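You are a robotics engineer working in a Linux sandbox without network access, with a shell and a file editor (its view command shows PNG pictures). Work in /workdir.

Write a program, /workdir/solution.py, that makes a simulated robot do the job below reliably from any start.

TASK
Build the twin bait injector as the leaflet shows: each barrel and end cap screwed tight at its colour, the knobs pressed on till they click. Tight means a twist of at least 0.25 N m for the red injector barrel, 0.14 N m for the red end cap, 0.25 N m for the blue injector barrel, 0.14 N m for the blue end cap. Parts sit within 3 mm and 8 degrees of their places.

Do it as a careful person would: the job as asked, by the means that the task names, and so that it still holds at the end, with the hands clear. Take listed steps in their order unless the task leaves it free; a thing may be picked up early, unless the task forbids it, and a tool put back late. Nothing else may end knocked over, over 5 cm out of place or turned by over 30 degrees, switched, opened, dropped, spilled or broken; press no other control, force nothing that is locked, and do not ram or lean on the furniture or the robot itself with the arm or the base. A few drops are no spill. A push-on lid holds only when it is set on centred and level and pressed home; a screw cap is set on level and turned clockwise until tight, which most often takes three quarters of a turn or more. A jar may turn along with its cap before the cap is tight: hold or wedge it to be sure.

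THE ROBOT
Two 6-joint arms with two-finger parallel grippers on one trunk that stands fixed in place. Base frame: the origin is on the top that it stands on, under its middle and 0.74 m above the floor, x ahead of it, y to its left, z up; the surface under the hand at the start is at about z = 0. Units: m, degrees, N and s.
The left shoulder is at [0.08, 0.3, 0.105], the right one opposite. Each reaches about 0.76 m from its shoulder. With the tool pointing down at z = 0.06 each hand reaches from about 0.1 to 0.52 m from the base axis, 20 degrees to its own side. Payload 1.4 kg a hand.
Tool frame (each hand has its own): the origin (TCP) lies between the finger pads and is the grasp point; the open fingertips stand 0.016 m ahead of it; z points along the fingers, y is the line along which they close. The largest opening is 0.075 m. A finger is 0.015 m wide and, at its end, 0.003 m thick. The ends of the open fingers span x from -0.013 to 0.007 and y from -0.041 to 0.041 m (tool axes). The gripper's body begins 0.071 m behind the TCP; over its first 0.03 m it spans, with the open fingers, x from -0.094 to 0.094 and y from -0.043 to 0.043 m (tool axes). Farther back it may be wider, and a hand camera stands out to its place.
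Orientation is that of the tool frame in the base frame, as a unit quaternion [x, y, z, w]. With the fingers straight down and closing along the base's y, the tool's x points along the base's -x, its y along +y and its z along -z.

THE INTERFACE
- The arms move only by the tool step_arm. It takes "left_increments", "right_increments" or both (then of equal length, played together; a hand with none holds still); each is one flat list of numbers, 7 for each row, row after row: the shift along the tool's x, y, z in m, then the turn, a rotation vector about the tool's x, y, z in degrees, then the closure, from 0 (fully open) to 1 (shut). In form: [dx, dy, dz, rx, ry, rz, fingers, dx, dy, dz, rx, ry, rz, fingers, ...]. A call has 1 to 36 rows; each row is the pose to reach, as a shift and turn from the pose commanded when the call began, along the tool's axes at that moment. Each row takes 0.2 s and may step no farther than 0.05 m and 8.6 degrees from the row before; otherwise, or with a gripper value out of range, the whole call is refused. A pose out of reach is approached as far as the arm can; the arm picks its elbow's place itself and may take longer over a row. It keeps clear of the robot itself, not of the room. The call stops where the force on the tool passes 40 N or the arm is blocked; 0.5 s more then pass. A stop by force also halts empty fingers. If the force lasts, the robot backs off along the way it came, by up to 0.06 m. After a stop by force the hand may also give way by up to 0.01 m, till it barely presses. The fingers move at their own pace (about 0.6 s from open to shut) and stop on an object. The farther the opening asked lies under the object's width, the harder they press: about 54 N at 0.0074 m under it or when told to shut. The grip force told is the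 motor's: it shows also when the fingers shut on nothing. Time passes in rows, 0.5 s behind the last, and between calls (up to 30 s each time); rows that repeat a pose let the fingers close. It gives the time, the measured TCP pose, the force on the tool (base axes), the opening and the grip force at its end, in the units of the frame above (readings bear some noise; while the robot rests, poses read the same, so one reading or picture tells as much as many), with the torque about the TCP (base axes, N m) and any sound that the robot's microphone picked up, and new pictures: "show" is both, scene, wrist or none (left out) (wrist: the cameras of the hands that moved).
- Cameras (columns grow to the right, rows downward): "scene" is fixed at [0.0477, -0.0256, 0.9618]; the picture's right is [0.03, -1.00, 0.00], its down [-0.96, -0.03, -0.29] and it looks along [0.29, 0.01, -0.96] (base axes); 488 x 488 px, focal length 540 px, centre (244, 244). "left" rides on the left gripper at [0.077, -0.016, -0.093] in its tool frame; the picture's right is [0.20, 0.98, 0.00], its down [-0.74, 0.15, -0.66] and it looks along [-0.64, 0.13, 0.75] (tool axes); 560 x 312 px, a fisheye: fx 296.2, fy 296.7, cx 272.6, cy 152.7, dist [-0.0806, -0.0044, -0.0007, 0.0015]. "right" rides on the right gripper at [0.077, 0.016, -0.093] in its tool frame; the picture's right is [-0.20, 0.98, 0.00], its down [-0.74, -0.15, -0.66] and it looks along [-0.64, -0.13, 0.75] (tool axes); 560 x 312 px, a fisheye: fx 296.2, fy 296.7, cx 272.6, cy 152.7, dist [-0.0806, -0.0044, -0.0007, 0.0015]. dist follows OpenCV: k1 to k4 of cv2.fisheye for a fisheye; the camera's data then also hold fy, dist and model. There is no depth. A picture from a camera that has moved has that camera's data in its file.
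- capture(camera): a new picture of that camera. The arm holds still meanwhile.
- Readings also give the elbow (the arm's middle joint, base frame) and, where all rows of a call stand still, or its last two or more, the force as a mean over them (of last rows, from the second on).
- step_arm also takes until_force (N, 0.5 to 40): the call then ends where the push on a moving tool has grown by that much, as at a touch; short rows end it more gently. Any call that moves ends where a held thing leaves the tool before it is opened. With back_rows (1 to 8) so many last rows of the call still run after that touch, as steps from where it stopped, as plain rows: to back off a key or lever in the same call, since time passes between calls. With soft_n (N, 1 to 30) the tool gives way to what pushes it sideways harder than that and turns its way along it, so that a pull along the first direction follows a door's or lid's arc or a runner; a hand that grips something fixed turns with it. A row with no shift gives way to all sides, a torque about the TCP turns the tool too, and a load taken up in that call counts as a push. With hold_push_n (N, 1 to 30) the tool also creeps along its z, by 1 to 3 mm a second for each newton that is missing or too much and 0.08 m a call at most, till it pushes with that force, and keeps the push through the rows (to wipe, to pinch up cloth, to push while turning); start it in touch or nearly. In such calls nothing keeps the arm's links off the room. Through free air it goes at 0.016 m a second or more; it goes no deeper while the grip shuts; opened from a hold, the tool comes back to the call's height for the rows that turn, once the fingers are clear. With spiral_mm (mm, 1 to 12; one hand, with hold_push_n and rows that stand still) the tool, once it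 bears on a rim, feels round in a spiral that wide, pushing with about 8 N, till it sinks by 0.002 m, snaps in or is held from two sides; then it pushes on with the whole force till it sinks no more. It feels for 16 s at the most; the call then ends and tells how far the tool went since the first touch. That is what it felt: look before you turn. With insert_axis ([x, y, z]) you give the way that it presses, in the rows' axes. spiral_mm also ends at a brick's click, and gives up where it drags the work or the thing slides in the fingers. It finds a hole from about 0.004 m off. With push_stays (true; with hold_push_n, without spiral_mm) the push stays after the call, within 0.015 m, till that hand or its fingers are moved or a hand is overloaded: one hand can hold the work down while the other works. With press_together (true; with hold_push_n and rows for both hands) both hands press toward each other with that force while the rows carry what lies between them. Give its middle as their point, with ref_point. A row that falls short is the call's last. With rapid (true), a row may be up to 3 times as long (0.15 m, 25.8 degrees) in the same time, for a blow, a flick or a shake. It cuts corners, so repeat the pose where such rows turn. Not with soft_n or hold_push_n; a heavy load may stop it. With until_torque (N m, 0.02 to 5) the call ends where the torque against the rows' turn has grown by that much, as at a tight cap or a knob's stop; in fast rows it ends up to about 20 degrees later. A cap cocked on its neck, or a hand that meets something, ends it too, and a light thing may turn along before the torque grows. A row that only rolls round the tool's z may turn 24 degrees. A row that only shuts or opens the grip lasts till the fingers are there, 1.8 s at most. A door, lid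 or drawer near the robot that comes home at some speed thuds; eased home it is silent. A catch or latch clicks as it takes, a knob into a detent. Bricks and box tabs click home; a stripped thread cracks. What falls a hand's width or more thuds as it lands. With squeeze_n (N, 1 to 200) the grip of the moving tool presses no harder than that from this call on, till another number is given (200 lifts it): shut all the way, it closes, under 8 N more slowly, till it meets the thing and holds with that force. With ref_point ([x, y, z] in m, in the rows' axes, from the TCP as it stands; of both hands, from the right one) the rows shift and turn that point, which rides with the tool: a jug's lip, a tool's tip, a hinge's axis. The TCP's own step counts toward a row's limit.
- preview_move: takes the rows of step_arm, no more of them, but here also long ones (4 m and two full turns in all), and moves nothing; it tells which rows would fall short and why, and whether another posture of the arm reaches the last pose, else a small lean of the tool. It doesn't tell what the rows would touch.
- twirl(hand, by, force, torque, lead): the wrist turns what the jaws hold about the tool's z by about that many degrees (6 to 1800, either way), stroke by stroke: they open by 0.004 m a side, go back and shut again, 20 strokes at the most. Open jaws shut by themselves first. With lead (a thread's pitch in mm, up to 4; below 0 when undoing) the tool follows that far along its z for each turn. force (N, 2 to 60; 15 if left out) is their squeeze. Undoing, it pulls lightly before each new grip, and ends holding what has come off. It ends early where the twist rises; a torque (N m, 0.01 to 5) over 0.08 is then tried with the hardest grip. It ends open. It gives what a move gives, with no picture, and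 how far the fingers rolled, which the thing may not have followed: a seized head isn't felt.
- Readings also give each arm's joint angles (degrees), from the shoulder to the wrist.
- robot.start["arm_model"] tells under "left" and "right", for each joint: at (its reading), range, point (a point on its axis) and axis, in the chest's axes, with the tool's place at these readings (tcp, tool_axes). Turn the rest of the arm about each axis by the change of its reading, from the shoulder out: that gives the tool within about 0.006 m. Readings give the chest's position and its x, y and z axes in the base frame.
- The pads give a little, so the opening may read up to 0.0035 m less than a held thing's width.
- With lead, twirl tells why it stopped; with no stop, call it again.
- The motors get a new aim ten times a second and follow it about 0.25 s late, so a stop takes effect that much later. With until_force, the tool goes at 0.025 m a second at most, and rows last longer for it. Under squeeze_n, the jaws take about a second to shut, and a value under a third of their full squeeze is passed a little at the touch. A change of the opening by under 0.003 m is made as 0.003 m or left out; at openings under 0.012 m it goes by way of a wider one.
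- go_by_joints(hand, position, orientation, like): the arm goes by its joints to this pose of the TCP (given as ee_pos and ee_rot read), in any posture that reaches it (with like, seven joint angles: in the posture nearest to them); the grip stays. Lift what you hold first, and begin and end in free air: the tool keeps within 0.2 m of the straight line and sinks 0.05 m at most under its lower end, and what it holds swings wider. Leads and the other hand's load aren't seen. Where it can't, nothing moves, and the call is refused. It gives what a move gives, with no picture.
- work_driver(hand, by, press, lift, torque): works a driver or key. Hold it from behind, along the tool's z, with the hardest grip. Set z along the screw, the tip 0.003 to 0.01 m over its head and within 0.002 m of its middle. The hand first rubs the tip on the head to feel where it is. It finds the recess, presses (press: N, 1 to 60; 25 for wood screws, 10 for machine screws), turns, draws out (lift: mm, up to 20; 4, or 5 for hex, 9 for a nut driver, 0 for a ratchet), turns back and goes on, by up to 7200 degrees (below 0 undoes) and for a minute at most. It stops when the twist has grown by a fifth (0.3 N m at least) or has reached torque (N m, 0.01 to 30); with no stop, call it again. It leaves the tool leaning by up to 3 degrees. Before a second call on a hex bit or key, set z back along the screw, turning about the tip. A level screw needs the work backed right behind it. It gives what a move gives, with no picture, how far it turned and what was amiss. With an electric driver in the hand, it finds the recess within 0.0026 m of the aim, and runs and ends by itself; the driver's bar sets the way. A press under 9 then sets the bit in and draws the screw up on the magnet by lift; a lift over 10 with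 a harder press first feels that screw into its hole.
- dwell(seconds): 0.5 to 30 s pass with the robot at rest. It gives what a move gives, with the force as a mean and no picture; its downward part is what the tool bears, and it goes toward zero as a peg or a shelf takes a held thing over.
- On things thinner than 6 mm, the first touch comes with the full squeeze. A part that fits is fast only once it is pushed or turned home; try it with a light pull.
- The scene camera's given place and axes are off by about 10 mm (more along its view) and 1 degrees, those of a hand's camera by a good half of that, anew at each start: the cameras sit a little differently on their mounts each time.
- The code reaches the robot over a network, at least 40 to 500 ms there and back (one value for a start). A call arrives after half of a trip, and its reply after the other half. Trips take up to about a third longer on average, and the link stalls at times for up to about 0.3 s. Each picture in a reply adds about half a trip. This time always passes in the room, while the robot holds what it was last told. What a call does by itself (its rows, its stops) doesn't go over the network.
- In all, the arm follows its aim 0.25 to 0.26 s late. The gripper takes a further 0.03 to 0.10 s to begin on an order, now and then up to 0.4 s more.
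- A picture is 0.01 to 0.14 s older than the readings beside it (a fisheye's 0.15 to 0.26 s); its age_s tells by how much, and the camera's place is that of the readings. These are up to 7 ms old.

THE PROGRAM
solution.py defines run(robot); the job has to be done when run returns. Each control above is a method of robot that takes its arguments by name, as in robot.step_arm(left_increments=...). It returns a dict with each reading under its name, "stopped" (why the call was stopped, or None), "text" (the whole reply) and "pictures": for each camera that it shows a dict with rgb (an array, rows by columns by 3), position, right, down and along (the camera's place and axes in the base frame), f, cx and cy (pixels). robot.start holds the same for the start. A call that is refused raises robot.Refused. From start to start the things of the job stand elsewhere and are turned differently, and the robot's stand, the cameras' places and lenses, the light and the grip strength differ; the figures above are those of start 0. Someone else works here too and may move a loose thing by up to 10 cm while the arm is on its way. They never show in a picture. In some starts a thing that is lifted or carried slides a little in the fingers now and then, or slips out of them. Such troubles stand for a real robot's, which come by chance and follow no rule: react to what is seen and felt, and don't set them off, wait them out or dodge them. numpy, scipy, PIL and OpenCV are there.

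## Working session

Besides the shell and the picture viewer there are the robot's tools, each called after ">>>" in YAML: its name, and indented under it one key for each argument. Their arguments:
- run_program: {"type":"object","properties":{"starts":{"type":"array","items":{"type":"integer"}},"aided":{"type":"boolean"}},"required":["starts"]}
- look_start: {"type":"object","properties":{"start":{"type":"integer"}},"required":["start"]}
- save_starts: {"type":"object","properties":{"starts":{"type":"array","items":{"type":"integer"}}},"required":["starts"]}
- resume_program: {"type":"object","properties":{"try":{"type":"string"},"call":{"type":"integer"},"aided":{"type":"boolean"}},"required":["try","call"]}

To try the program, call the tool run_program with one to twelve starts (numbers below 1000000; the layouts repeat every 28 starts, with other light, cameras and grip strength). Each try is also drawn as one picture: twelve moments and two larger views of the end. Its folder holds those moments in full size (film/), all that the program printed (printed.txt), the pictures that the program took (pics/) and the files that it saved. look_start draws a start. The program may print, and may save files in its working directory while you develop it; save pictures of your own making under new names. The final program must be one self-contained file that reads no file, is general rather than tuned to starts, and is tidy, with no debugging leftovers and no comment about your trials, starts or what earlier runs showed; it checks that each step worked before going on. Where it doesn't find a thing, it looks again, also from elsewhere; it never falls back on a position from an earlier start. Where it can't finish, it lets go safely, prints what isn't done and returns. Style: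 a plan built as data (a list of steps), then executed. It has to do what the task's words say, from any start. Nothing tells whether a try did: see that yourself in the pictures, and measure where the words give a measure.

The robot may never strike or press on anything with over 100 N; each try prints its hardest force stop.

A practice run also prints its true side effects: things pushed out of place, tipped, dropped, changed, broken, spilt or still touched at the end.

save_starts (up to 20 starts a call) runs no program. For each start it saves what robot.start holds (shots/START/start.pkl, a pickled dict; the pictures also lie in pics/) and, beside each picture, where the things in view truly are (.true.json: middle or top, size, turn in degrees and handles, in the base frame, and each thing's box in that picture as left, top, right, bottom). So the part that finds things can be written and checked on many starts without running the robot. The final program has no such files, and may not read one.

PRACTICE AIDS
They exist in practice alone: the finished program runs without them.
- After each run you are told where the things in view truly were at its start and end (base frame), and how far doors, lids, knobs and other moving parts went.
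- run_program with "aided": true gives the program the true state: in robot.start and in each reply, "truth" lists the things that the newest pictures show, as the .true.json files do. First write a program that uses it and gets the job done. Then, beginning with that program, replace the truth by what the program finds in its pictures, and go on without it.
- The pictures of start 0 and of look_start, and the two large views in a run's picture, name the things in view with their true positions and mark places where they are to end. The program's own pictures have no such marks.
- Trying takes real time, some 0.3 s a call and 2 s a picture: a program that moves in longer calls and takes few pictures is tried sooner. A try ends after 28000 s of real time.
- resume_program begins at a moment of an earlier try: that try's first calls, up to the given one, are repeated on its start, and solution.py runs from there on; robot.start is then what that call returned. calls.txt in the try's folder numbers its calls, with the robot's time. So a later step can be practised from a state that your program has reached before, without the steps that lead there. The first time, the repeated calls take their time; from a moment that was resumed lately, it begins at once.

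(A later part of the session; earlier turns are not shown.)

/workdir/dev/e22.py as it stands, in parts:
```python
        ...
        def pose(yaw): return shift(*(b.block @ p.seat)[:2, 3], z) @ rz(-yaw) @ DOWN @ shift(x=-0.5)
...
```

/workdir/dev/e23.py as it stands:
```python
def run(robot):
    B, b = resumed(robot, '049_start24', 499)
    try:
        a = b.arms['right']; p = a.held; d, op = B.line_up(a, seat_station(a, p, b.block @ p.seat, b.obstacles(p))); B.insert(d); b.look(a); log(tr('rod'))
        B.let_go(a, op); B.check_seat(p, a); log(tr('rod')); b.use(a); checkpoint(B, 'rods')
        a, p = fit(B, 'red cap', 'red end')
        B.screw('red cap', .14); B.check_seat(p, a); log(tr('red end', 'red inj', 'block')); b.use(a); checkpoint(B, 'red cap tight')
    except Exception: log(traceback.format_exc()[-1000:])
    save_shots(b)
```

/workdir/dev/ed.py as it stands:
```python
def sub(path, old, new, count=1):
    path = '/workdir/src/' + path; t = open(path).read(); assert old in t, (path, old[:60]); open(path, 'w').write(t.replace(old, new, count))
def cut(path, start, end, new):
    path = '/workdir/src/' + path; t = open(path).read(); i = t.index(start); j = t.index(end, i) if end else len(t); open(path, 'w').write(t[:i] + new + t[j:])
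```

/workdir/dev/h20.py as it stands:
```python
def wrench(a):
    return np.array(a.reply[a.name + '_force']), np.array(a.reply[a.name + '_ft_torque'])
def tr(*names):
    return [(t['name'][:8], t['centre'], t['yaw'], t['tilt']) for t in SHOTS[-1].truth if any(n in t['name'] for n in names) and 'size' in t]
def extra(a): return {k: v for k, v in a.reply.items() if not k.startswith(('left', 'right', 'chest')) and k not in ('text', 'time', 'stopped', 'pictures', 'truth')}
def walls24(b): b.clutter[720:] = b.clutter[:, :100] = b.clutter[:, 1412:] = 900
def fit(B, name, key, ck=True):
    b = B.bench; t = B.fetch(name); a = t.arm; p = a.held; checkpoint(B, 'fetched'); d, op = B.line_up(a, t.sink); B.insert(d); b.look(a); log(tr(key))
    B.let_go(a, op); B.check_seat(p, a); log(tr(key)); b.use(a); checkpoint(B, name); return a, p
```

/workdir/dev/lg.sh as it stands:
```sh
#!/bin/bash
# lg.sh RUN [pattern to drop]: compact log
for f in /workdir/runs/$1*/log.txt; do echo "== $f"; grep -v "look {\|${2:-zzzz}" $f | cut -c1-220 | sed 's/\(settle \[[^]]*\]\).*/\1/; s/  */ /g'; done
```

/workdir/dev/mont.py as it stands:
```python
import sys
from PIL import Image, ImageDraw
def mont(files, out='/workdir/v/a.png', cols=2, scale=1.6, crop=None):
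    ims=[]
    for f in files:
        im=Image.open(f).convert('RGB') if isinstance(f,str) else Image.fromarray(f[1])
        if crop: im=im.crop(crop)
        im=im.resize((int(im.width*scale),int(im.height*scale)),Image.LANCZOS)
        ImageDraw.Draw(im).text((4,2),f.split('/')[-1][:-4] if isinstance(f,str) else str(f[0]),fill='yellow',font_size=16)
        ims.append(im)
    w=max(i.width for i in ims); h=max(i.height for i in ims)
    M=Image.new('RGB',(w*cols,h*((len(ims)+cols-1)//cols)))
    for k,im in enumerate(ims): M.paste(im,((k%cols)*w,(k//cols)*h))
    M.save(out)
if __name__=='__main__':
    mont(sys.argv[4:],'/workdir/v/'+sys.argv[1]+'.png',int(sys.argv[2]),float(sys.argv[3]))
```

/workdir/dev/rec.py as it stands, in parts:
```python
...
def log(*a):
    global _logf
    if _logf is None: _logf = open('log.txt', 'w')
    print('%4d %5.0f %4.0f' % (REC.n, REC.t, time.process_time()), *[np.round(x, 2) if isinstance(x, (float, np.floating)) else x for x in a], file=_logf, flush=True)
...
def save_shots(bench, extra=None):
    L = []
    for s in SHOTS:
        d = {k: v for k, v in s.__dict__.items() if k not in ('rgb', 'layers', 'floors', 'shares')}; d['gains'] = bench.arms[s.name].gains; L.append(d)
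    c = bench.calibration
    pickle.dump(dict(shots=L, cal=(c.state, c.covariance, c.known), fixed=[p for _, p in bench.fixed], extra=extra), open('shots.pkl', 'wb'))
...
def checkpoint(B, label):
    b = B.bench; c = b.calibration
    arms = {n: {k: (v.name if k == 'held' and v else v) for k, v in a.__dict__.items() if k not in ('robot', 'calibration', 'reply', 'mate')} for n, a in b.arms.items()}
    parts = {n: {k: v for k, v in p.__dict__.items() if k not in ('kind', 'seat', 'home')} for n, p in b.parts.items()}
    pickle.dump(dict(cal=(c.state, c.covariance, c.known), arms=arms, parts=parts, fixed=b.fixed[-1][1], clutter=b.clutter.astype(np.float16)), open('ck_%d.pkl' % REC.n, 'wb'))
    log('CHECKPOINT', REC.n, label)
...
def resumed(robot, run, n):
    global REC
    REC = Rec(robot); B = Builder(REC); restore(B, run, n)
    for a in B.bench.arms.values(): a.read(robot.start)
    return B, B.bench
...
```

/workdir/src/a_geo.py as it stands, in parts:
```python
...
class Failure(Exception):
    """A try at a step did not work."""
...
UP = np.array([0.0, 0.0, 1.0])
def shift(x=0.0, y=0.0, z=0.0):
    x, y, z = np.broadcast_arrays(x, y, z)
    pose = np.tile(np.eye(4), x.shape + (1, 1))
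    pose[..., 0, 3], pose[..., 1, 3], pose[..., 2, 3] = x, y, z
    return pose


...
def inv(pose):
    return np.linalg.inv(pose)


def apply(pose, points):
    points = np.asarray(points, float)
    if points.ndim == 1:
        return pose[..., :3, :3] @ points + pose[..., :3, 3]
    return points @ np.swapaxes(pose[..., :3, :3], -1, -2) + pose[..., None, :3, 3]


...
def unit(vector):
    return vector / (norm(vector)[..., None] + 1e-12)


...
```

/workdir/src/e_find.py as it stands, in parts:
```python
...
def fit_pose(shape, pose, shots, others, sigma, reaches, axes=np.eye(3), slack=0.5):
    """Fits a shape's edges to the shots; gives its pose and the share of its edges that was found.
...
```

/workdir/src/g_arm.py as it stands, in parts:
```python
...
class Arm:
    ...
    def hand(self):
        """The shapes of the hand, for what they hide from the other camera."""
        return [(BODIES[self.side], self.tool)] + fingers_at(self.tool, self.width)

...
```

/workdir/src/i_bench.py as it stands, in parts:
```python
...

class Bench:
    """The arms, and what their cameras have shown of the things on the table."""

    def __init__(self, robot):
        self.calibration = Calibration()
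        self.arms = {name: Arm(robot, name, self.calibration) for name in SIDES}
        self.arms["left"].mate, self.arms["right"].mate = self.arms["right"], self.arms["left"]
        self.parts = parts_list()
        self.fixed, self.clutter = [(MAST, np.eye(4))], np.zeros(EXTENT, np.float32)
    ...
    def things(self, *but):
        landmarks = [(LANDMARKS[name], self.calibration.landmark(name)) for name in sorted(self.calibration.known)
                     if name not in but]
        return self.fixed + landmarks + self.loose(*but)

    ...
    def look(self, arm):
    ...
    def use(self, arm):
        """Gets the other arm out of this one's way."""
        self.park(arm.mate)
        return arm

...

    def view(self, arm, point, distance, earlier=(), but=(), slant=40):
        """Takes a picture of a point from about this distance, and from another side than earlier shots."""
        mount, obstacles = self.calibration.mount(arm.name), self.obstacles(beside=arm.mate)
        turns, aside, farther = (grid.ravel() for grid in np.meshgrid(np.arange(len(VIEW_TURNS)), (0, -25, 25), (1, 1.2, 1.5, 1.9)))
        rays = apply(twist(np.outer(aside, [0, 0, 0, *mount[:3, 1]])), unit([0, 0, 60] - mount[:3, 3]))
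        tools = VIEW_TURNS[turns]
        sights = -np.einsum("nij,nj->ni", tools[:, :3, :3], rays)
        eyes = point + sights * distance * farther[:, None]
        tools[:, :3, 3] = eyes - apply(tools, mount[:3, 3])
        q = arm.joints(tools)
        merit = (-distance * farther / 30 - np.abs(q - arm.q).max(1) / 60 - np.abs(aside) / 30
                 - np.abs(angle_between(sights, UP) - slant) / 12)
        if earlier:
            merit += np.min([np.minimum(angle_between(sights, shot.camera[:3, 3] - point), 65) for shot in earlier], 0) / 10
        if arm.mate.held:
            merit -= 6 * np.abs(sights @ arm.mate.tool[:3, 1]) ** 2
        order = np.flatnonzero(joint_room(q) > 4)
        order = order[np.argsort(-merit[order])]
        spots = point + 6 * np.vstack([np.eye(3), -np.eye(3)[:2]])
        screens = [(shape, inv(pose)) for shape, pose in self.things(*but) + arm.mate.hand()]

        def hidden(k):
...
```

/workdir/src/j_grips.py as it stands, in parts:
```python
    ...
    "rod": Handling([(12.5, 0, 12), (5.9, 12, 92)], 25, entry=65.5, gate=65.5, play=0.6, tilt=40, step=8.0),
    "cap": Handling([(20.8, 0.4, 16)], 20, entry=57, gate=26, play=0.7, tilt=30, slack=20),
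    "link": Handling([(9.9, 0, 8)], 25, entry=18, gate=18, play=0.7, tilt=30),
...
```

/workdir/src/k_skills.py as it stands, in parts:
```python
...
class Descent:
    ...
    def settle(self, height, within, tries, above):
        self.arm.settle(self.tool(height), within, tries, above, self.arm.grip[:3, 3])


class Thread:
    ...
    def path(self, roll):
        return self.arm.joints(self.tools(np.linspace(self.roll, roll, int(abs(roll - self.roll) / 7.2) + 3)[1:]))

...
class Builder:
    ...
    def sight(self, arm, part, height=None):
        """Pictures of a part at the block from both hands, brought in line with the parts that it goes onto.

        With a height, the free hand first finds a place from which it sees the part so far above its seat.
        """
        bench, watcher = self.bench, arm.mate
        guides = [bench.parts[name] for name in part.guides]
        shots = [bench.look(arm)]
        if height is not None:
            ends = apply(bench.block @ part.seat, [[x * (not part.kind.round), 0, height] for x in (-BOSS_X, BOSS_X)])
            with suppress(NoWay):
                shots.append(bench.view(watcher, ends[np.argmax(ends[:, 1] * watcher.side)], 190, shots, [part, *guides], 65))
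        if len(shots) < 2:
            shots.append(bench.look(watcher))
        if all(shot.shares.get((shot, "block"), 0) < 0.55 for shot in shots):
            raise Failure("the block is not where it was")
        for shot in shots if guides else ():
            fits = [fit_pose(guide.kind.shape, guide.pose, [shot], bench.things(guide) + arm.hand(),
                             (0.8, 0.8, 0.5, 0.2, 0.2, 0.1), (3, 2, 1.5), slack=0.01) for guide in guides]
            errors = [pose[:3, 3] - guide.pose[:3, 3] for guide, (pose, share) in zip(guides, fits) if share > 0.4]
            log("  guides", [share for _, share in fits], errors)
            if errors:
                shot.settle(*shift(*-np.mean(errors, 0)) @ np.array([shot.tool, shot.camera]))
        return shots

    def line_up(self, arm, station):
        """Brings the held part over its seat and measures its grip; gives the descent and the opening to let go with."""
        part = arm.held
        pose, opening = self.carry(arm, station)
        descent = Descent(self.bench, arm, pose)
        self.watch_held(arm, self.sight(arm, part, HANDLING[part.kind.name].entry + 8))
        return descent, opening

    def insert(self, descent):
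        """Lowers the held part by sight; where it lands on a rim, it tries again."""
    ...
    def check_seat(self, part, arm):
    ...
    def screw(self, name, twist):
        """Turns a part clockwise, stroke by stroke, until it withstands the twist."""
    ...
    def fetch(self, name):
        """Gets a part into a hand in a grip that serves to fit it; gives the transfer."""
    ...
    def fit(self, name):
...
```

```bash
cd /workdir; cat src/h_parts.py; sed -n '/^def fit_pose/,$p' src/e_find.py
```

```text
# ---------------------------------------------------------------- the parts


class Kind:
    """What parts of one sort share: their shape, their tilt when lying, and how far their colour can be trusted."""

    def __init__(self, name, shape, lying=None, round=True, symmetric=False, matt=1.0):
        self.name, self.shape, self.round, self.symmetric, self.matt = name, shape, round, symmetric, matt
        self.rests = np.array([0, 180] + ([lying] if lying else []))
        self.skin = skin(shape.solids, 4.0)
        self.height = shape.corners[:, 2].max()
        core = thinned((shape.points - 0.9 * shape.outward)[norm(shape.one - shape.two) > 0], shape.radius / (3 if round else 7))
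        self.core = core[shape.distance(core) > -2]
        self.rim = thinned(shape.corners, 5.0)

    def flipped(self, pose):
        return pose @ shift(z=self.height) @ rx(180)

    def tidy(self, pose):
        """The same pose with a round part's y axis level, and a symmetric part's top up."""
        if self.symmetric and pose[2, 2] < 0:
            pose = self.flipped(pose)
        if self.round:
            pose = shift(*pose[:3, 3]) @ rz(heading(pose[:3, 2])) @ ry(angle_between(pose[:3, 2], UP))
        return pose

    def levelled(self, pose):
        """The pose made exactly upright or upside down, if it nearly is."""
        if abs(pose[2, 2]) < 0.997:
            return pose
        return about(apply(pose, self.shape.centre), turning(pose[:3, 2], np.sign(pose[2, 2]) * UP)) @ pose

    def motion(self, before, after):
        """The least motion that takes the part from one pose to another that it looks the same in."""
        spin = turning(before[:3, 2], after[:3, 2]) if self.round else after @ inv(before)
        middles = [apply(pose, self.shape.centre) for pose in (before, after)]
        return frame(spin[:3, :3], middles[1]) @ shift(*-middles[0])


KINDS = {
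    "insert": Kind("insert", INSERT, 68), "ring": Kind("ring", RING, symmetric=True), "rod": Kind("rod", ROD, 94, matt=0.4),
    "knob": Kind("knob", KNOB, 90), "brace": Kind("brace", BRACE, round=False, symmetric=True),
    "link": Kind("link", LINK, round=False, symmetric=True),
    **{f"{colour} barrel": Kind("barrel", barrel_shape(colour), 94) for colour in ("red", "blue")},
    **{f"{colour} cap": Kind("cap", cap_shape(colour)) for colour in ("red", "blue")}}


def shots_of(point, shots, most):
    """The shots that show a point best."""
    showing = [shot for shot in shots if sample(shot.mask, shot.pixels(point)[None])[0] > 0.5]
    return sorted(showing, key=lambda shot: norm(shot.camera[:3, 3] - point))[:most]


def coverage(kind, poses, shots):
    """How much of the part, at each of the poses, falls on its colour; what is hidden counts half."""
    points, total = apply(poses, kind.core).astype(np.float32), 0.0
    for shot in shots:
        uv = shot.pixels(points)
        total = total + np.mean(sample(shot.mask, uv) * (sample(shot.layer(kind.shape.colour), uv) - 0.5), -1)
    return 0.5 + total / len(shots)


def spill(kind, pose, shots):
    """How much of the rim just outside the part has its colour too."""
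    coloured = area = 0.0
    for shot in shots:
        inside = shot.silhouette([(kind.shape, pose)])
        rim = (cv2.dilate(inside, np.ones((9, 9))) - cv2.dilate(inside, np.ones((3, 3)))) * shot.mask
        coloured, area = coloured + np.sum(rim * shot.layer(kind.shape.colour)), area + rim.sum()
    return coloured / (area + 1)


def hole_votes(kind, pose, shots, end, around):
    """Votes for a small hole in the top (end 1) or the bottom (end -1), and none in the other end."""
    for height, facing in ((0, -1), (kind.height, 1)):
        for shot in shots:
            if facing * pose[:3, 2] @ unit(shot.camera[:3, 3] - pose[:3, 3]) > 0.35:
                middle, face = (np.median(sample(shot.rgb, shot.pixels(apply(pose, circle(r, height)))), 0) for r in (1.2, around))
                yield end * facing * (2 * ramp(norm(middle - face) / norm(face), 0.15, 0.45) - 1)


def collar_votes(kind, pose, shots):
    """Votes for a barrel's collar being nearer to its bottom than to its top."""
    for shot in shots:
        across = unit(np.cross(UP, apply(inv(pose), shot.camera[:3, 3])))
        for side in (17.9, -17.9):
            uv = shot.pixels(apply(pose, side * across + np.array([[31, 33, 35], [54, 52, 50]])[..., None] * UP))
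            lower, upper = sample(shot.layer(kind.shape.colour), uv).mean(1)
            yield (lower - upper) * sample(shot.mask, uv).min()


def right_way_up(kind, pose, shots):
    """The evidence, from -1 to 1, that the part's ends are not the other way round."""
    if kind.name == "barrel":
        return np.clip(sum(collar_votes(kind, pose, shots)), -1, 1)
    holes = {"knob": (-1, 5.6), "cap": (1, 12)}
    return np.clip(sum(hole_votes(kind, pose, shots, *holes[kind.name])), -1, 1) if kind.name in holes else 0.0


def gap_below(kind, poses, ground):
    points = apply(poses, kind.rim)
    return np.min(points[..., 2] - ground.height(points), -1)


def guess_poses(kind, place, shots, ground):
    """Resting poses near a place in which the part covers its colour best, the likeliest first."""
    random, centre, size = np.random.default_rng(0), kind.shape.centre, kind.shape.radius
    if kind.round:
        turns = [ry(0), ry(180)] * 2 + [rz(yaw + tilt) @ ry(tilt) for yaw in range(0, 360, 60) for tilt in (50, 80, 100)]
    else:
        turns = [rz(yaw) @ rx(roll) for roll in (0, 0, 90) for yaw in range(0, 180, 20)]
    poses = shift(*place) @ np.array(turns)
    poses[:, 2, 3] -= gap_below(kind, poses @ shift(*-centre), ground)
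    for scale in np.geomspace(1, 0.08, 14):
        steps = random.normal(size=(len(poses), 9, 6)) * scale * [*[3 + size / 5] * 3, *[12 if kind.round else 4] * 2, 12]
        steps[:, 0], steps[:, 1:5, 3:], steps[:2, :, 3:] = 0, 0, 0
        tries = poses[:, None] @ twist(steps)
        tries[:, 3:7, 2, 3] -= gap_below(kind, tries[:, 3:7] @ shift(*-centre), ground)
        scores = coverage(kind, tries @ shift(*-centre), shots)
        scores -= 0.01 * np.maximum(np.abs(gap_below(kind, tries @ shift(*-centre), ground)) - 1.5, 0)
        poses, best = tries[np.arange(len(tries)), scores.argmax(1)], scores.max(1)
    return [(best[k], poses[k] @ shift(*-centre)) for k in np.argsort(-best)]


def identify(kind, place, shots, others, ground, known=()):
    """The poses that a part near a place may have, each with its merit, the best first."""
    guesses, starts, axis = guess_poses(kind, place, shots, ground), [], 2 if kind.round else 0
    for score, pose in sorted(guesses, key=lambda guess: abs(guess[1][2, 2]) < 0.9999):
        if score > guesses[0][0] - 0.06 and all(abs(pose[:3, axis] @ other[:3, axis]) < 0.92 for other in starts):
            starts.append(pose)
    fits = [fit_pose(kind.shape, pose, shots, others, (3, 3, 3, 15, 15, 15), (5, 4, 3, 2, 1.5)) for pose in [*known, *starts]]
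    if not kind.symmetric:
        fits += [fit_pose(kind.shape, kind.flipped(pose), shots, others, (3, 3, 3, 12, 12, 12), (4, 3, 2, 1.5))
                 for pose, _ in sorted(fits, key=lambda fit: -fit[1])[:5]]
    merits = [share * (1.05 - 0.55 * kind.matt) + kind.matt * (coverage(kind, pose, shots) - 0.5 - spill(kind, pose, shots) / 4)
              - 0.01 * max(abs(gap_below(kind, pose, ground)) - 2, 0) + 0.08 * right_way_up(kind, pose, shots)
              - 0.05 * ramp(np.abs(angle_between(pose[:3, 2], UP) - kind.rests).min(), 4, 12) for pose, share in fits]
    return [(merits[k], kind.tidy(fits[k][0])) for k in np.argsort(merits)[::-1]]


def seek_part(kind, shots, others, ground, allowed):
    """The best fit of a part at the places that have most of its colour."""
    blur = kind.shape.radius / 2.5 / CELL
    tint = allowed * np.max([cv2.GaussianBlur(floor_map(shots, kind.shape.colour, z), (0, 0), blur) for z in (10, 22, 33)], 0)
    best, least = (0.0, None), max(0.4 * tint.max(), 0.08)
    for _ in range(4):
        if tint.max() < least or best[0] > 0.6:
            break
        place = np.append(GRID[np.unravel_index(tint.argmax(), tint.shape)], 18)
        tint[norm(GRID - place[:2]) < kind.shape.radius + 8] = 0
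        showing = shots_of(place, shots, 4)
        if showing:
            best = max(best, identify(kind, place, showing, others, ground)[0], key=lambda fit: fit[0])
    return best


class Part:
    """One part of the injector: where it lies, its seat in the block's frame, and the parts that it goes onto."""

    def __init__(self, name, kind, side, seat, home=None, guides=()):
        self.name, self.kind, self.side, self.seat, self.home = name, KINDS[kind], side, seat, home
        self.guides = guides
        self.pose = self.fitted = None

    @property
    def centre(self):
        return apply(self.pose, self.kind.shape.centre)


def parts_list():
    parts = []
    for colour, side in (("red", "left"), ("blue", "right")):
        x, inner = -BOSS_X * SIDES[side], 38 * SIDES[side]
        parts += [Part(f"{colour} barrel", f"{colour} barrel", side, shift(x, 0, 37.6)),
                  Part(f"{colour} cap", f"{colour} cap", side, shift(x, 0, 111), guides=[f"rod at {colour}"]),
                  Part(f"ring at {colour}", "ring", side, shift(x, 0, BODY_TOP), shift(-inner, -35, 21)),
                  Part(f"rod at {colour}", "rod", side, shift(x, 0, 57.2), shift(inner, 88, BOARD_TOP), [f"{colour} barrel"])]
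    parts += [Part("brace", "brace", "left", shift(z=79.8), shift(0, -92, 20), ["red barrel", "blue barrel"]),
              Part("link", "link", "right", shift(z=149), shift(0, -92, 20), ["rod at red", "rod at blue"])]
    for colour, side in (("red", "left"), ("blue", "right")):
        x = -BOSS_X * SIDES[side]
        parts += [Part(f"insert at {colour}", "insert", side, shift(x, 0, 37.8)),
                  Part(f"knob at {colour}", "knob", side, shift(x, 0, 157), guides=[f"rod at {colour}"])]
    return {part.name: part for part in parts}
def fit_pose(shape, pose, shots, others, sigma, reaches, axes=np.eye(3), slack=0.5):
    """Fits a shape's edges to the shots; gives its pose and the share of its edges that was found.

    Sigma is the doubt about the given pose, along and about the axes; slack is that of the cameras' places.
    """
    pivot = frame(axes, apply(pose, shape.centre))
    doubts = np.concatenate([sigma, np.full(3 * len(shots), slack)])
    unknowns, prior = np.zeros(len(doubts)), np.diag(1 / doubts ** 2)
    seen_from = [(inv(shot.camera), others + fingers_at(shot.tool, shot.opening)) for shot in shots]
    seen_from = [(view, [(other, view @ place) for other, place in near]) for view, near in seen_from]
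    groups, sought = [], 0
    for reach in reaches:
        poses = pivot @ twist(unknowns[:6] + 1e-3 * np.vstack([np.zeros(6), np.eye(6)])) @ inv(pivot) @ pose
        change = untwist(inv(poses[0]) @ poses[1:]).T / 1e-3
        groups, sought = [], 0
        for k, (shot, (view, near)) in enumerate(zip(shots, seen_from)):
            own = slice(6 + 3 * k, 9 + 3 * k)
            found, offsets, count = shot.edges(shape, view @ shift(*unknowns[own]) @ poses[0], reach, near)
            rows = np.zeros((len(found), len(unknowns)))
            rows[:, :6], rows[:, own] = found @ change, found[:, :3] @ poses[0, :3, :3].T
            groups.append((rows, offsets))
            sought += count
        unknowns += robust_step(groups, prior, unknowns, reach)[0]
    share = sum(np.sum(np.abs(offsets) < 0.7) for _, offsets in groups) / max(sought, 12)
    return pivot @ twist(unknowns[:6]) @ inv(pivot) @ pose, share


def refit_pose(shape, pose, shots, others, sigma, axes=np.eye(3)):
    """Fits a shape that should be about where it was; only if that fails does it look farther."""
    near = fit_pose(shape, pose, shots, others, sigma, (3, 3, 2, 1.5), axes, 0.15)
    if near[1] > 0.65:
        return near
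    wider = [fit_pose(shape, pose, shots, others, np.multiply(sigma, 3), reaches, axes, 0.15)
             for reaches in ((7, 5, 3, 2, 1.5), (18, 12, 8, 5, 3, 2, 1.5))]
    return max([near] + wider, key=lambda fit: fit[1])
```

```bash
cd /workdir; cat > /tmp/ed1.py <<'EOF'
import sys; sys.path.insert(0,'dev')
from ed import *
sub('i_bench.py','''    def view(self, arm, point, distance, earlier=(), but=(), slant=40):
        """Takes a picture of a point from about this distance, and from another side than earlier shots."""''',
'''    def view(self, arm, point, distance, earlier=(), but=(), slant=40, heights=(0,)):
        """Takes a picture of a point from about this distance, and from another side than earlier shots.

        What is at the given heights over the point is kept in the picture too, as far as can be.
        """''')
sub('i_bench.py','''        if earlier:
            merit += np.min([np.minimum(angle''','''        merit += 5 * clear_of_fingers(apply(inv(tools @ mount), point + np.outer(heights, UP))).mean(1)
        if earlier:
            merit += np.min([np.minimum(angle''')
sub('i_bench.py','''class Bench:''','''def clear_of_fingers(points):
    """Whether points in a hand camera's frame are in its picture, above or beside the open fingers."""
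    across, down = np.degrees(np.moveaxis(np.arcsin(unit(points)[..., :2]), -1, 0))
    return (points[..., 2] > 0) & (np.abs(across) < 45) & (-25 < down) & (down < np.where(np.abs(across) > 24, 16, -8))


class Bench:''')
cut('k_skills.py','''        if len(shots) < 2:
            shots.append(bench.look(watcher))''','''    def line_up(''','''        if len(shots) < 2:
            shots.append(bench.look(watcher))
        found = any(shot.shares.get((shot, "block"), 0) > 0.55 for shot in shots)
        for shot in shots if guides else ():
            fits = [fit_pose(guide.kind.shape, guide.pose, [shot], bench.things(guide) + arm.hand() + watcher.hand(),
                             (0.8, 0.8, 0.5, 0.2, 0.2, 0.1), (3, 2, 1.5), slack=0.01) for guide in guides]
            errors = [pose[:3, 3] - guide.pose[:3, 3] for guide, (pose, share) in zip(guides, fits) if share > 0.4]
            log("  guides", [round(share, 2) for _, share in fits], errors, round(shot.shares.get((shot, "block"), 0), 2))
            if errors:
                shot.settle(*shift(*-np.mean(errors, 0)) @ np.array([shot.tool, shot.camera]))
                found = True
        if not found:
            raise Failure("the block is not where it was")
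        return shots

''')
sub('k_skills.py','''190, shots, [part, *guides], 65))''','''190, shots, [part, *guides], 65,
                                        (-70, -45, -20, 20)))''')
EOF
python3 /tmp/ed1.py; cat dev/ed.py; grep -n "def apply" -A6 src/a_geo.py; grep -n "def line_up" -B3 -A3 src/k_skills.py; dev/build.sh dev/rec.py dev/h20.py dev/e23.py
```

```text
def sub(path, old, new, count=1):
    path = '/workdir/src/' + path; t = open(path).read(); assert old in t, (path, old[:60]); open(path, 'w').write(t.replace(old, new, count))
def cut(path, start, end, new):
    path = '/workdir/src/' + path; t = open(path).read(); i = t.index(start); j = t.index(end, i) if end else len(t); open(path, 'w').write(t[:i] + new + t[j:])
88:def apply(pose, points):
89-    points = np.asarray(points, float)
90-    if points.ndim == 1:
91-        return pose[..., :3, :3] @ points + pose[..., :3, 3]
92-    return points @ np.swapaxes(pose[..., :3, :3], -1, -2) + pose[..., None, :3, 3]
93-
94-
287-            raise Failure("the block is not where it was")
288-        return shots
289-
290:    def line_up(self, arm, station):
291-        """Brings the held part over its seat and measures its grip; gives the descent and the opening to let go with."""
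292-        part = arm.held
293-        pose, opening = self.carry(arm, station)
2313 solution.py
```

>>> resume_program:
  try: "049_start24"
  call: 499
  aided: true

```text
start 24: the program ran to its end; ended at 1577 s after 166 calls; force stops 0; side effects: none; picture: runs/051_start24/film.png
truly, at the start (base frame, m): blending block middle [0.288, 0.044, 0.024], turned -152.0 degrees; nozzle insert middle [0.24, 0.371, 0.01], turned -84.0 degrees; seal ring middle [0.274, 0.301, 0.023], turned -90.0 degrees; plunger rod middle [0.397, 0.225, 0.067], turned -90.0 degrees; barrel brace middle [0.217, 0.264, 0.024], turned -90.0 degrees; nozzle insert middle [0.31, -0.145, 0.01], turned 46.0 degrees; seal ring middle [0.236, -0.294, 0.023], turned -86.0 degrees; plunger rod middle [0.354, -0.21, 0.067], turned -86.0 degrees; link bar middle [0.177, -0.259, 0.024], turned -86.0 degrees; red injector barrel middle [0.397, 0.301, 0.055], turned -90.0 degrees; red end cap middle [0.313, 0.367, 0.008], turned 126.0 degrees; push knob middle [0.342, 0.266, 0.023], turned 98.0 degrees; blue injector barrel middle [0.38, -0.304, 0.031], turned -167.0 degrees; blue end cap middle [0.312, -0.34, 0.015], turned -160.0 degrees; push knob middle [0.249, -0.124, 0.012], turned 174.0 degrees; injector parts board middle [0.309, 0.263, 0.012], turned -90.0 degrees
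truly, at the end (base frame, m): blending block middle [0.228, 0.026, 0.024], turned -90.0 degrees; seal ring middle [0.229, 0.06, 0.036], turned -168.0 degrees; plunger rod middle [0.228, 0.06, 0.112], turned -127.0 degrees; barrel brace middle [0.229, 0.027, 0.084], turned -90.0 degrees; seal ring middle [0.229, -0.008, 0.036], turned -66.0 degrees; plunger rod middle [0.228, -0.008, 0.112], turned -44.0 degrees; link bar middle [0.176, -0.259, 0.024], turned -86.0 degrees; red injector barrel middle [0.228, 0.06, 0.08], turned -77.0 degrees; red end cap middle [0.228, 0.06, 0.121], turned -2.0 degrees; push knob middle [0.342, 0.266, 0.023], turned 98.0 degrees; blue injector barrel middle [0.228, -0.008, 0.08], turned -9.0 degrees; blue end cap middle [0.312, -0.34, 0.015], turned -160.0 degrees; push knob middle [0.249, -0.124, 0.012], turned 174.0 degrees; injector parts board middle [0.309, 0.263, 0.012], turned -90.0 degrees; injector parts board middle [0.268, -0.254, 0.012], turned -86.0 degrees; leaflet middle [0.555, 0.026, 0.133], turned -87.0 degrees
```

```bash
cd /workdir; dev/lg.sh 051 'settle'
```

```text
== /workdir/runs/051_start24/log.txt
 504 1228 3 guides [np.float64(0.78)] [array([ 0.41, -1.03, -0.13])] 0
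 504 1228 3 guides [np.float64(0.51)] [array([ 0.38, -0.26, 0.26])] 0.84
 504 1228 3 held 0.87 [ 0.44 1.3 0.01 0.14 1.03 -0.01]
 508 1233 3 guides [np.float64(0.8)] [array([ 0.35, -0.75, -0.05])] 0
 508 1233 3 guides [np.float64(0.67)] [array([ 0.04, -0.11, 0.11])] 0.9
 508 1233 4 held 0.81 [-0.49 -0.29 0.11 -0.16 -0.05 -0. ]
 516 1258 4 dipped -6.28 [-1.11 -0.15 0.33 0.14 1.2 -0.4 ]
 517 1264 4 lowered 1.13 [ 0.98 0.39 -0.36 -0.02 0.04 -0.01]
 518 1264 4 [('plunger ', [0.228, 0.061, 0.112], -128.0, 0), ('plunger ', [0.228, -0.008, 0.112], -44.0, 0)]
 522 1270 4 guides [np.float64(0.92)] [array([ 0.04, -0.12, -0.27])] 0.93
 522 1270 4 guides [np.float64(0.63)] [array([-0.01, -0.1 , 0.13])] 1.0
 522 1270 4 check rod at blue 0.63 [-0.88 0.34 -0.02 0.24 0.67 0.13]
 522 1270 4 [('plunger ', [0.228, 0.061, 0.112], -128.0, 0), ('plunger ', [0.228, -0.008, 0.112], -44.0, 0)]
 523 1275 4 CHECKPOINT 523 rods
 528 1286 5 inspect red cap 2 0.82 0.61 [310.14 367.71 0.42] 0.66 155.74
 528 1286 5 plan red cap left 0.41 True [223.98 59.2 111. ] [ 2.57 0. 18.73 -0. -165. -0. ]
 530 1290 6 take red cap 0.69 [ 0. -0. -0.] [-0.25 0.08 -0.18]
 534 1301 6 gripped 41.0 17.9 41.6 [ 0.36 0. -0.07 0. -0.06 0. ]
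 536 1304 6 held 0.67 [-0.62 0.13 0.99 0.13 0.92 -0.01]
 536 1304 6 CHECKPOINT 536 fetched
 541 1320 9 guides [np.float64(0.74)] [array([0.18, 0.13, 0.03])] 1.0
 541 1320 9 guides [np.float64(0.78)] [array([-0.06, -0.16, -0.18])] 0
 541 1320 9 held 0.81 [ 1.59 -0.71 -0.48 0.04 -1.78 -0. ]
 546 1330 9 guides [np.float64(0.83)] [array([0.05, 0.06, 0.11])] 0.95
 546 1330 9 guides [np.float64(0.7)] [array([-0.19, -0.16, -0.04])] 0
 546 1330 9 held 0.87 [-0.69 0.09 0.08 -0. 0.37 -0.01]
 551 1346 9 dipped -6.54 [-1.35 -0.19 0.28 -0.12 1.54 -0.2 ]
 552 1349 9 lowered 8.44 [ 3.16 0.24 -0.78 0.03 -0.61 0.17]
 553 1349 9 [('red end ', [0.227, 0.063, 0.128], -4.0, 11)]
 557 1354 9 guides [np.float64(0.76)] [array([ 0.24, -0.02, 0.16])] 0.98
 557 1354 9 guides [np.float64(0.7)] [array([-0.17, -0.25, -0.07])] 0
 557 1354 10 check red cap 0.87 [ 0.15 0.01 6.76 0.24 -0.35 -0.1 ]
 557 1354 10 [('red end ', [0.228, 0.06, 0.126], -7.0, 0)]
 558 1361 10 CHECKPOINT 558 red cap
 558 1361 10 screw red cap -117.0 -18.0 -38.0
 566 1379 10 stroke True -20.21 100 [ 0.55 -0.06 0.16 -0.27 0.19 0. ]
 573 1397 10 stroke True -20.07 200 [ 0.83 0.17 0.13 -0.14 0.41 0. ]
 579 1410 10 stroke True -20.03 300 [ 0.59 0.56 1.36 -0.64 0.44 0. ]
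 585 1424 11 stroke True -20.34 400 [-0.09 0.15 1.18 -0.26 0.26 0. ]
 591 1437 11 stroke True -20.22 500 [ 0.28 0.28 1.35 -0.6 0.32 0. ]
 597 1451 11 stroke True -20.05 600 [ 0.92 0.34 1.29 -0.12 0.74 0. ]
 603 1464 11 stroke True -20.19 700 [ 0.43 0.11 1.55 -0.45 0.53 0. ]
 609 1477 11 stroke True -20.04 800 [ 0.71 0.28 1.56 -0.51 0.6 0. ]
 616 1492 11 stroke False -103.96 900 [-0.33 -0.36 0.1 -0.42 -0.05 -0. ]
 622 1501 12 tighten 1.2 0.28 -37.53 [0.22, 0.0, 0.08] 
 623 1502 12 tighten 1.8 0.64 -36.6 [0.11, -0.1, 0.08] 
 624 1503 12 tighten 2.4 0.39 -34.9 [0.31, -0.1, 0.09] 
 625 1505 12 tighten 2.4 0.89 -33.63 [0.36, -0.01, 0.07] 
 626 1506 12 tighten 2.4 0.53 -31.99 [0.33, 0.01, 0.07] 
 627 1508 12 tighten 2.4 0.63 -30.43 [0.25, 0.07, 0.07] 
 628 1509 12 tighten 2.4 0.45 -28.68 [0.27, 0.05, 0.09] 
 629 1510 12 tighten 2.4 0.74 -27.14 [0.24, 0.09, 0.07] 
 636 1524 12 stroke True -20.01 1000 [ 0.51 0.64 1.75 -0.55 0.22 0. ]
 642 1538 12 stroke True -20.26 1100 [ 0.49 0.06 0.94 -0.28 0.18 0. ]
 649 1554 12 stroke False -46.65 1200 [-0.33 0.25 -0.05 -0.18 0.55 0. ]
 656 1565 12 tighten 1.2 0.89 -37.99 [-0.11, -0.02, 0.1] 
 657 1566 12 tighten 1.8 1.53 -37.88 [0.01, -0.08, 0.24] 
 658 1568 12 tighten 2.4 1.63 -37.3 [-0.01, -0.06, 0.24] 
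 659 1569 12 tighten 2.4 1.76 -36.88 [0.13, -0.16, 0.29] 
 660 1570 12 tighten 2.4 2.05 -36.67 [0.19, -0.13, 0.29] 
 665 1576 13 guides [np.float64(0.7)] [array([ 0.23, -0.07, 0.12])] 1.0
 665 1576 13 guides [np.float64(0.0)] [] 0
 665 1576 13 check red cap 0.89 [-0.06 -0.4 2.55 0.17 -0.28 -0.09]
 665 1576 13 [('blending', [0.228, 0.026, 0.024], -90.0, 0), ('red inje', [0.228, 0.06, 0.08], -77.0, 0), ('red end ', [0.228, 0.06, 0.121], -2.0, 0)]
 665 1576 13 CHECKPOINT 665 red cap tight
```

```bash
cd /workdir; cat > /tmp/ed1.py <<'EOF'
import sys; sys.path.insert(0,'dev')
from ed import *
sub('h_parts.py','shift(x, 0, 111)','shift(x, 0, 113.4)')
sub('h_parts.py','shift(z=149)','shift(z=149.2)')
sub('h_parts.py','shift(x, 0, 157)','shift(x, 0, 157.2)')
sub('j_grips.py','entry=57, gate=26, play=0.7, tilt=30, slack=20','entry=55, gate=26, play=0.7, tilt=30, drop=4.4, slack=20')
sub('k_skills.py','[round(share, 2) for _, share in fits]','np.array([share for _, share in fits])')
EOF
python3 /tmp/ed1.py; cat > dev/e24.py <<'EOF'
def run(robot):
    B, b = resumed(robot, '051_start24', 665)
    try:
        a, p = fit(B, 'blue cap', 'blue end')
        B.screw('blue cap', .14); B.check_seat(p, a); log(tr('blue end', 'blue inj', 'block')); b.use(a); checkpoint(B, 'blue cap tight')
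        a, p = fit(B, 'link', 'link')
        t = B.fetch('knob at red'); a = t.arm; checkpoint(B, 'fetched')
    except Exception: log(traceback.format_exc()[-1000:])
    save_shots(b)
EOF
dev/build.sh dev/rec.py dev/h20.py dev/e24.py
```

```text
2313 solution.py
```

>>> resume_program:
  try: "051_start24"
  call: 665
  aided: true

```text
start 24: the program ran to its end; ended at 1891 s after 152 calls; force stops 0; side effects: none; picture: runs/052_start24/film.png
truly, at the start (base frame, m): blending block middle [0.288, 0.044, 0.024], turned -152.0 degrees; nozzle insert middle [0.24, 0.371, 0.01], turned -84.0 degrees; seal ring middle [0.274, 0.301, 0.023], turned -90.0 degrees; plunger rod middle [0.397, 0.225, 0.067], turned -90.0 degrees; barrel brace middle [0.217, 0.264, 0.024], turned -90.0 degrees; nozzle insert middle [0.31, -0.145, 0.01], turned 46.0 degrees; seal ring middle [0.236, -0.294, 0.023], turned -86.0 degrees; plunger rod middle [0.354, -0.21, 0.067], turned -86.0 degrees; link bar middle [0.177, -0.259, 0.024], turned -86.0 degrees; red injector barrel middle [0.397, 0.301, 0.055], turned -90.0 degrees; red end cap middle [0.313, 0.367, 0.008], turned 126.0 degrees; push knob middle [0.342, 0.266, 0.023], turned 98.0 degrees; blue injector barrel middle [0.38, -0.304, 0.031], turned -167.0 degrees; blue end cap middle [0.312, -0.34, 0.015], turned -160.0 degrees; push knob middle [0.249, -0.124, 0.012], turned 174.0 degrees; injector parts board middle [0.309, 0.263, 0.012], turned -90.0 degrees
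truly, at the end (base frame, m): blending block middle [0.228, 0.026, 0.024], turned -90.0 degrees; seal ring middle [0.229, 0.06, 0.036], turned -168.0 degrees; plunger rod middle [0.228, 0.06, 0.112], turned -127.0 degrees; barrel brace middle [0.228, 0.027, 0.084], turned -90.0 degrees; seal ring middle [0.229, -0.008, 0.036], turned -66.0 degrees; plunger rod middle [0.228, -0.008, 0.112], turned -43.0 degrees; link bar middle [0.176, -0.259, 0.024], turned -86.0 degrees; red injector barrel middle [0.228, 0.06, 0.08], turned -77.0 degrees; red end cap middle [0.228, 0.06, 0.121], turned -2.0 degrees; push knob middle [0.342, 0.266, 0.023], turned 98.0 degrees; blue injector barrel middle [0.228, -0.008, 0.08], turned -10.0 degrees; blue end cap middle [0.228, -0.008, 0.121], turned -4.0 degrees; push knob middle [0.249, -0.124, 0.012], turned 174.0 degrees; injector parts board middle [0.268, -0.254, 0.012], turned -86.0 degrees; blue t-shirt middle [0.304, 0.537, 0.03], its own corners (two of the hem, then the upper outer ends) [[0.338, 0.65, 0.003], [0.246, 0.542, 0.002], [0.261, 0.528, 0.014], [0.379, 0.576, 0.001]], the middle of its top edge [0.275, 0.474, 0.005], 19% lying open; injector parts board middle [0.309, 0.263, 0.012], turned -90.0 degrees
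```

```bash
cd /workdir; dev/lg.sh 052 'settle\|stroke True'
```

```text
== /workdir/runs/052_start24/log.txt
 671 1590 4 inspect blue cap 2 0.79 0.54 [ 307.83 -339.66 7.97] 21.53 -86.79
 671 1590 5 plan blue cap right 1.1 True [224.07 -8.93 117.8 ] [ 3.24 0. 13.52 -0. -160. -0. ]
 673 1594 5 take blue cap 0.85 [-0.01 0.06 0.02] [-0.86 -0.41 -0.45]
 676 1602 5 gripped 40.7 16.6 41.6 [-0.14 0. -0.9 0. -0.06 0. ]
 678 1605 5 held 0.76 [ 0.39 -0.91 -0.17 0.08 -0.08 0.01]
 678 1605 5 CHECKPOINT 678 fetched
 683 1618 6 guides [0.55] [array([0.41, 0.32, 0.24])] 0.92
 683 1618 6 guides [0.78] [array([-0.01, 0.13, -0.13])] 0
 683 1618 6 held 0.76 [-0.82 1.16 0.68 -0.07 0.37 -0.01]
 688 1628 6 guides [0.77] [array([ 0.13, -0.03, 0.29])] 0.96
 688 1628 6 guides [0.68] [array([-0.04, 0.07, -0.09])] 0
 688 1628 6 held 0.77 [-0.54 0.31 -0.15 -0.19 0.35 0. ]
 690 1634 6 dipped -5.93 [-0.93 -0.06 0.34 0.16 1.12 -0.17]
 691 1637 6 lowered 4.72 [ 3.91 0.33 -1.47 -0.09 0.15 -0.03]
 692 1637 6 [('blue end', [0.226, -0.011, 0.13], -14.0, 3)]
 696 1642 7 guides [0.67] [array([0.4 , 0.6 , 0.37])] 0.88
 696 1642 7 guides [0.77] [array([-0.1 , 0.06, -0.06])] 0
 696 1642 7 check blue cap 0.8 [ 0.61 -0.15 4.25 0.47 0.23 0.24]
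 696 1642 7 [('blue end', [0.228, -0.008, 0.126], -10.0, 0)]
 697 1647 7 CHECKPOINT 697 blue cap
 697 1647 7 screw blue cap 39.0 114.0 39.0
 796 1852 10 stroke False 78.18 1500 [ 0.27 -0.2 0.49 -0.41 -0.24 -0. ]
 803 1864 10 tighten 1.2 0.85 39.12 [-0.42, -0.04, 0.16] 
 804 1865 10 tighten 1.8 1.47 39.28 [-0.36, -0.08, 0.2] 
 805 1866 10 tighten 2.4 1.91 39.54 [-0.16, -0.05, 0.26] 
 806 1868 10 tighten 2.4 1.81 39.86 [0.03, 0.01, 0.31] 
 811 1874 10 guides [0.59] [array([0.57, 0.22, 0.18])] 0.98
 811 1874 10 guides [0.] [] 0
 811 1874 10 check blue cap 0.81 [ 0.44 -0.74 0.2 0.11 -0.56 0.25]
 811 1874 10 [('blending', [0.228, 0.026, 0.024], -90.0, 0), ('blue inj', [0.228, -0.008, 0.08], -10.0, 0), ('blue end', [0.228, -0.008, 0.121], -4.0, 0)]
 811 1874 10 CHECKPOINT 811 blue cap tight
 815 1884 11 inspect link 2 0.52 0.26 [ 171.19 -261.46 21.14] 0.4 -13.46
 817 1891 11 inspect link 3 0.57 0.15 [ 171.16 -261.52 21.07] 0.19 3.16
 817 1891 12 plan link right -1.48 True [224.02 25.25 149.2 ] [ 2.55 0. 11.64 -0. -160. -0. ]
 817 1891 13 Traceback (most recent call last):
 File "solution.py", line 2310, in run
 a, p = fit(B, 'link', 'link')
 ~~~^^^^^^^^^^^^^^^^^^^
 File "solution.py", line 2303, in fit
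 b = B.bench; t = B.fetch(name); a = t.arm; p = a.held; checkpoint(B, 'fetched'); d, op = B.line_up(a, t.sink); B.insert(d); b.look(a); log(tr(key))
 ~~~~~~~^^^^^^
 File "solution.py", line 2218, in fetch
 self.take(part, transfer)
 ~~~~~~~~~^^^^^^^^^^^^^^^^
 File "solution.py", line 2028, in take
 arm.travel(arm.joints(arm.raised(tool, max(top + 32 - tool[2, 3], 30))), bench.obstacles())
 ~~~~~~~~~~^^^^^^^^^^^^^^^^^^^^^^^^^^^^^^^^^^^^^^^^^^^^^^^^^^^^^^^^^^^^^^^^^^^^^^^^^^^^^^^^^
 File "solution.py", line 1167, in travel
 path = self.route(goal, obstacles)
 File "solution.py", line 1150, in route
 raise NoWay(f"no free way for the {self.name} arm")
<run_path>.NoWay: no free way for the right arm
```

```bash
cd /workdir; cat dev/off.py; cat src/f_room.py; grep -n "def hand_cloud" -A22 src/b_shapes.py;  grep -n "def link_cloud" -A12 src/b_shapes.py
```

```text
import sys,glob,pickle,time; sys.path.insert(0,'/workdir/dev')
for _f in sorted(glob.glob('/workdir/src/[a-y]_*.py')): exec(compile(open(_f).read(),_f,'exec'))
from mont import mont
np.set_printoptions(precision=2,suppress=True,linewidth=200)
def overlay(shot,items,s=2,crop=None,others=[]):
    im=cv2.resize(np.clip(shot.rgb,0,255).astype(np.uint8),None,fx=s,fy=s,interpolation=cv2.INTER_CUBIC); U=[]
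    fing=[(a,inv(shot.camera)@b) for a,b in fingers_at(shot.tool,shot.opening)+others]
    for k,(shape,pose) in enumerate(items):
        view=inv(shot.camera)@pose; ch,ol=shot.visible_edges(shape,view,fing); uv=shot.project(apply(view,shape.points[ch])); U.append(uv)
        for (u,v),o in zip(uv,ol): cv2.circle(im,(int(((u+.5)*s-.5)*8),int(((v+.5)*s-.5)*8)),7,(255,0,255) if o else (0,255,255),-1,cv2.LINE_AA,3)
    if crop:
        c=(shot.pixels(apply(items[0][1],items[0][0].centre))*s).astype(int); im=np.pad(im,((crop,crop),(crop,crop),(0,0))); c=np.clip(c,0,[560*s,312*s]); im=im[c[1]:c[1]+2*crop,c[0]:c[0]+2*crop]
    return np.ascontiguousarray(im)
def ray(s,u,v):
    p=(np.array([u,v],float)-s.middle)/s.focal; r=norm(p); a=r
    k1,k2,k3,k4=s.distortion
    for i in range(20): q=a*a; a=r/(1+q*(k1+q*(k2+q*(k3+q*k4))))
    return s.camera[:3,:3]@np.r_[np.sin(a)*p/r,np.cos(a)]
def hit(s,u,v,z=0):
    d=ray(s,u,v); o=s.camera[:3,3]; return o+d*(z-o[2])/d[2]
def tri(*obs):
    A=0;b=0
    for s,u,v in obs: d=ray(s,u,v); P=np.eye(3)-np.outer(d,d); A=A+P; b=b+P@s.camera[:3,3]
    return np.linalg.solve(A,b)
def load(run):
    D=pickle.load(open(glob.glob('/workdir/runs/%s*'%run)[0]+'/shots.pkl','rb') if not run.startswith('/') else open(run+'/shots.pkl','rb')); S=[]
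    for d in D['shots']:
        s=Shot.__new__(Shot); s.__dict__.update(d); s.rgb=(s.raw*(1 if s.gains is None else s.gains)).astype(np.float32); s.layers={}; s.floors={}; S.append(s)
    cal=Calibration(); cal.state,cal.covariance,cal.known=D['cal']
    return cal,S,D
def bench_from(run):
    _,S,D=load(run); b=Bench.__new__(Bench); b.calibration=Calibration(); b.parts=parts_list(); b.arms={}; b.fixed=[(MAST,np.eye(4))]; b.clutter=np.zeros(EXTENT,np.float32)
    for s in S:
        if s.tag=='park': b.calibration.fit_fingers(s)
    b.overview=[s for s in S if s.tag=='survey']
    for s in b.overview: s.settle(*b.calibration.place(s,b.calibration.state))
    b.understand(b.overview); return b,S,D
def use(n): t=open('/workdir/dev/%s.py'%n).read(); exec(t[:t.rindex('\nif __name')].replace("exec(open('/workdir/dev/off.py').read())",''),globals())
class _R: pass
def bench_ck(run, n, start=24):
    D=pickle.load(open(glob.glob('/workdir/runs/%s*/ck_%d.pkl'%(run,n))[0],'rb')); r=_R(); r.start=pickle.load(open('/workdir/shots/%d/start.pkl'%start,'rb')); B=Builder(r); b=B.bench; c=b.calibration
    c.state,c.covariance,c.known=D['cal']; b.fixed=[(MAST,np.eye(4)),(LEAFLET,D['fixed'])]; b.clutter=D['clutter'].astype(np.float32)
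    for k,d in D['parts'].items(): b.parts[k].__dict__.update(d)
    for k,d in D['arms'].items(): b.arms[k].__dict__.update(d); b.arms[k].held=b.parts[d['held']] if d['held'] else None
    return B,b
log=print


# ---------------------------------------------------------------- keeping clear


class Obstacles:
    """A height map of the table top, widened by each of several margins."""
    MARGINS = (0, 1, 2, 4, 7, 11, 16)

    def __init__(self, things, clutter, widened=True):
        heights = clutter.copy()
        for shape, pose in things:
            for solid in shape.solids:
                self.draw(heights, apply(pose, solid) - [*CORNER, 0])
        self.maps = [heights]
        for step in np.diff(self.MARGINS) if widened else ():
            disc = norm(np.moveaxis(np.indices((2 * step + 1,) * 2), 0, -1) - step) < step + 0.3
            self.maps.append(cv2.dilate(self.maps[-1], disc.astype(np.uint8)))

    def draw(self, heights, corners):
        low = np.clip(corners[:, :2].min(0).astype(int), 0, EXTENT - 1)
        high = np.clip(corners[:, :2].max(0).astype(int) + 2, 1, EXTENT)
        patch = heights[low[0]:high[0], low[1]:high[1]]
        cells = np.argwhere(np.ones(patch.shape)) + low
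        outline = ConvexHull(corners[:, :2]).equations
        inside = (cells @ outline[:, :2].T + outline[:, 2]).max(1) < 0.3
        roofs = np.unique(ConvexHull(corners).equations.round(4), axis=0)
        roofs = roofs[roofs[:, 2] > 0.02]
        top = (-(cells @ roofs[:, :2].T + roofs[:, 3] - 0.4) / roofs[:, 2]).min(1)
        np.maximum(patch, (np.minimum(top, corners[:, 2].max()) * inside).reshape(patch.shape), out=patch)

    def cells(self, points):
        x, y = (np.clip(points[..., axis] - CORNER[axis] + 0.5, 0, EXTENT[axis] - 1).astype(np.int32)
                for axis in (0, 1))
        return x * EXTENT[1] + y

    def height(self, points, margin=0):
        return self.maps[self.MARGINS.index(margin)].ravel()[self.cells(points)]

    def distances(self, height):
        """For each place of the grid, the distance to the nearest thing that is at least so high."""
        return cv2.distanceTransform((self.height(GRID) < height).astype(np.uint8), cv2.DIST_L2, 5) * CELL

    def clearance(self, clouds, headroom):
        """The sideways room of each cloud of points, when lowered by the headroom; -1 where it has none."""
        cells, z = self.cells(clouds).ravel(), (clouds[..., 2] - headroom).ravel()
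        room, close = np.full(len(clouds), float(self.MARGINS[-1])), np.arange(len(cells))
        for heights, less in zip(self.maps[::-1], self.MARGINS[-2::-1] + (-1,)):
            close = close[z[close] < heights.ravel()[cells[close]]]
            room[close // clouds.shape[1]] = less
        return room


def hand_cloud(side, opening):
    jaw = FINGER_SKIN + [0, opening / 2, 0]
    return np.vstack([jaw, jaw * [1, -1, 1], BODY_SKIN[side]])


def link_cloud(side, q):
    frames = chain(side, q)
    return np.concatenate([apply(frames[link], points) for link, points in LINK_SKINS.items()], -2)
```

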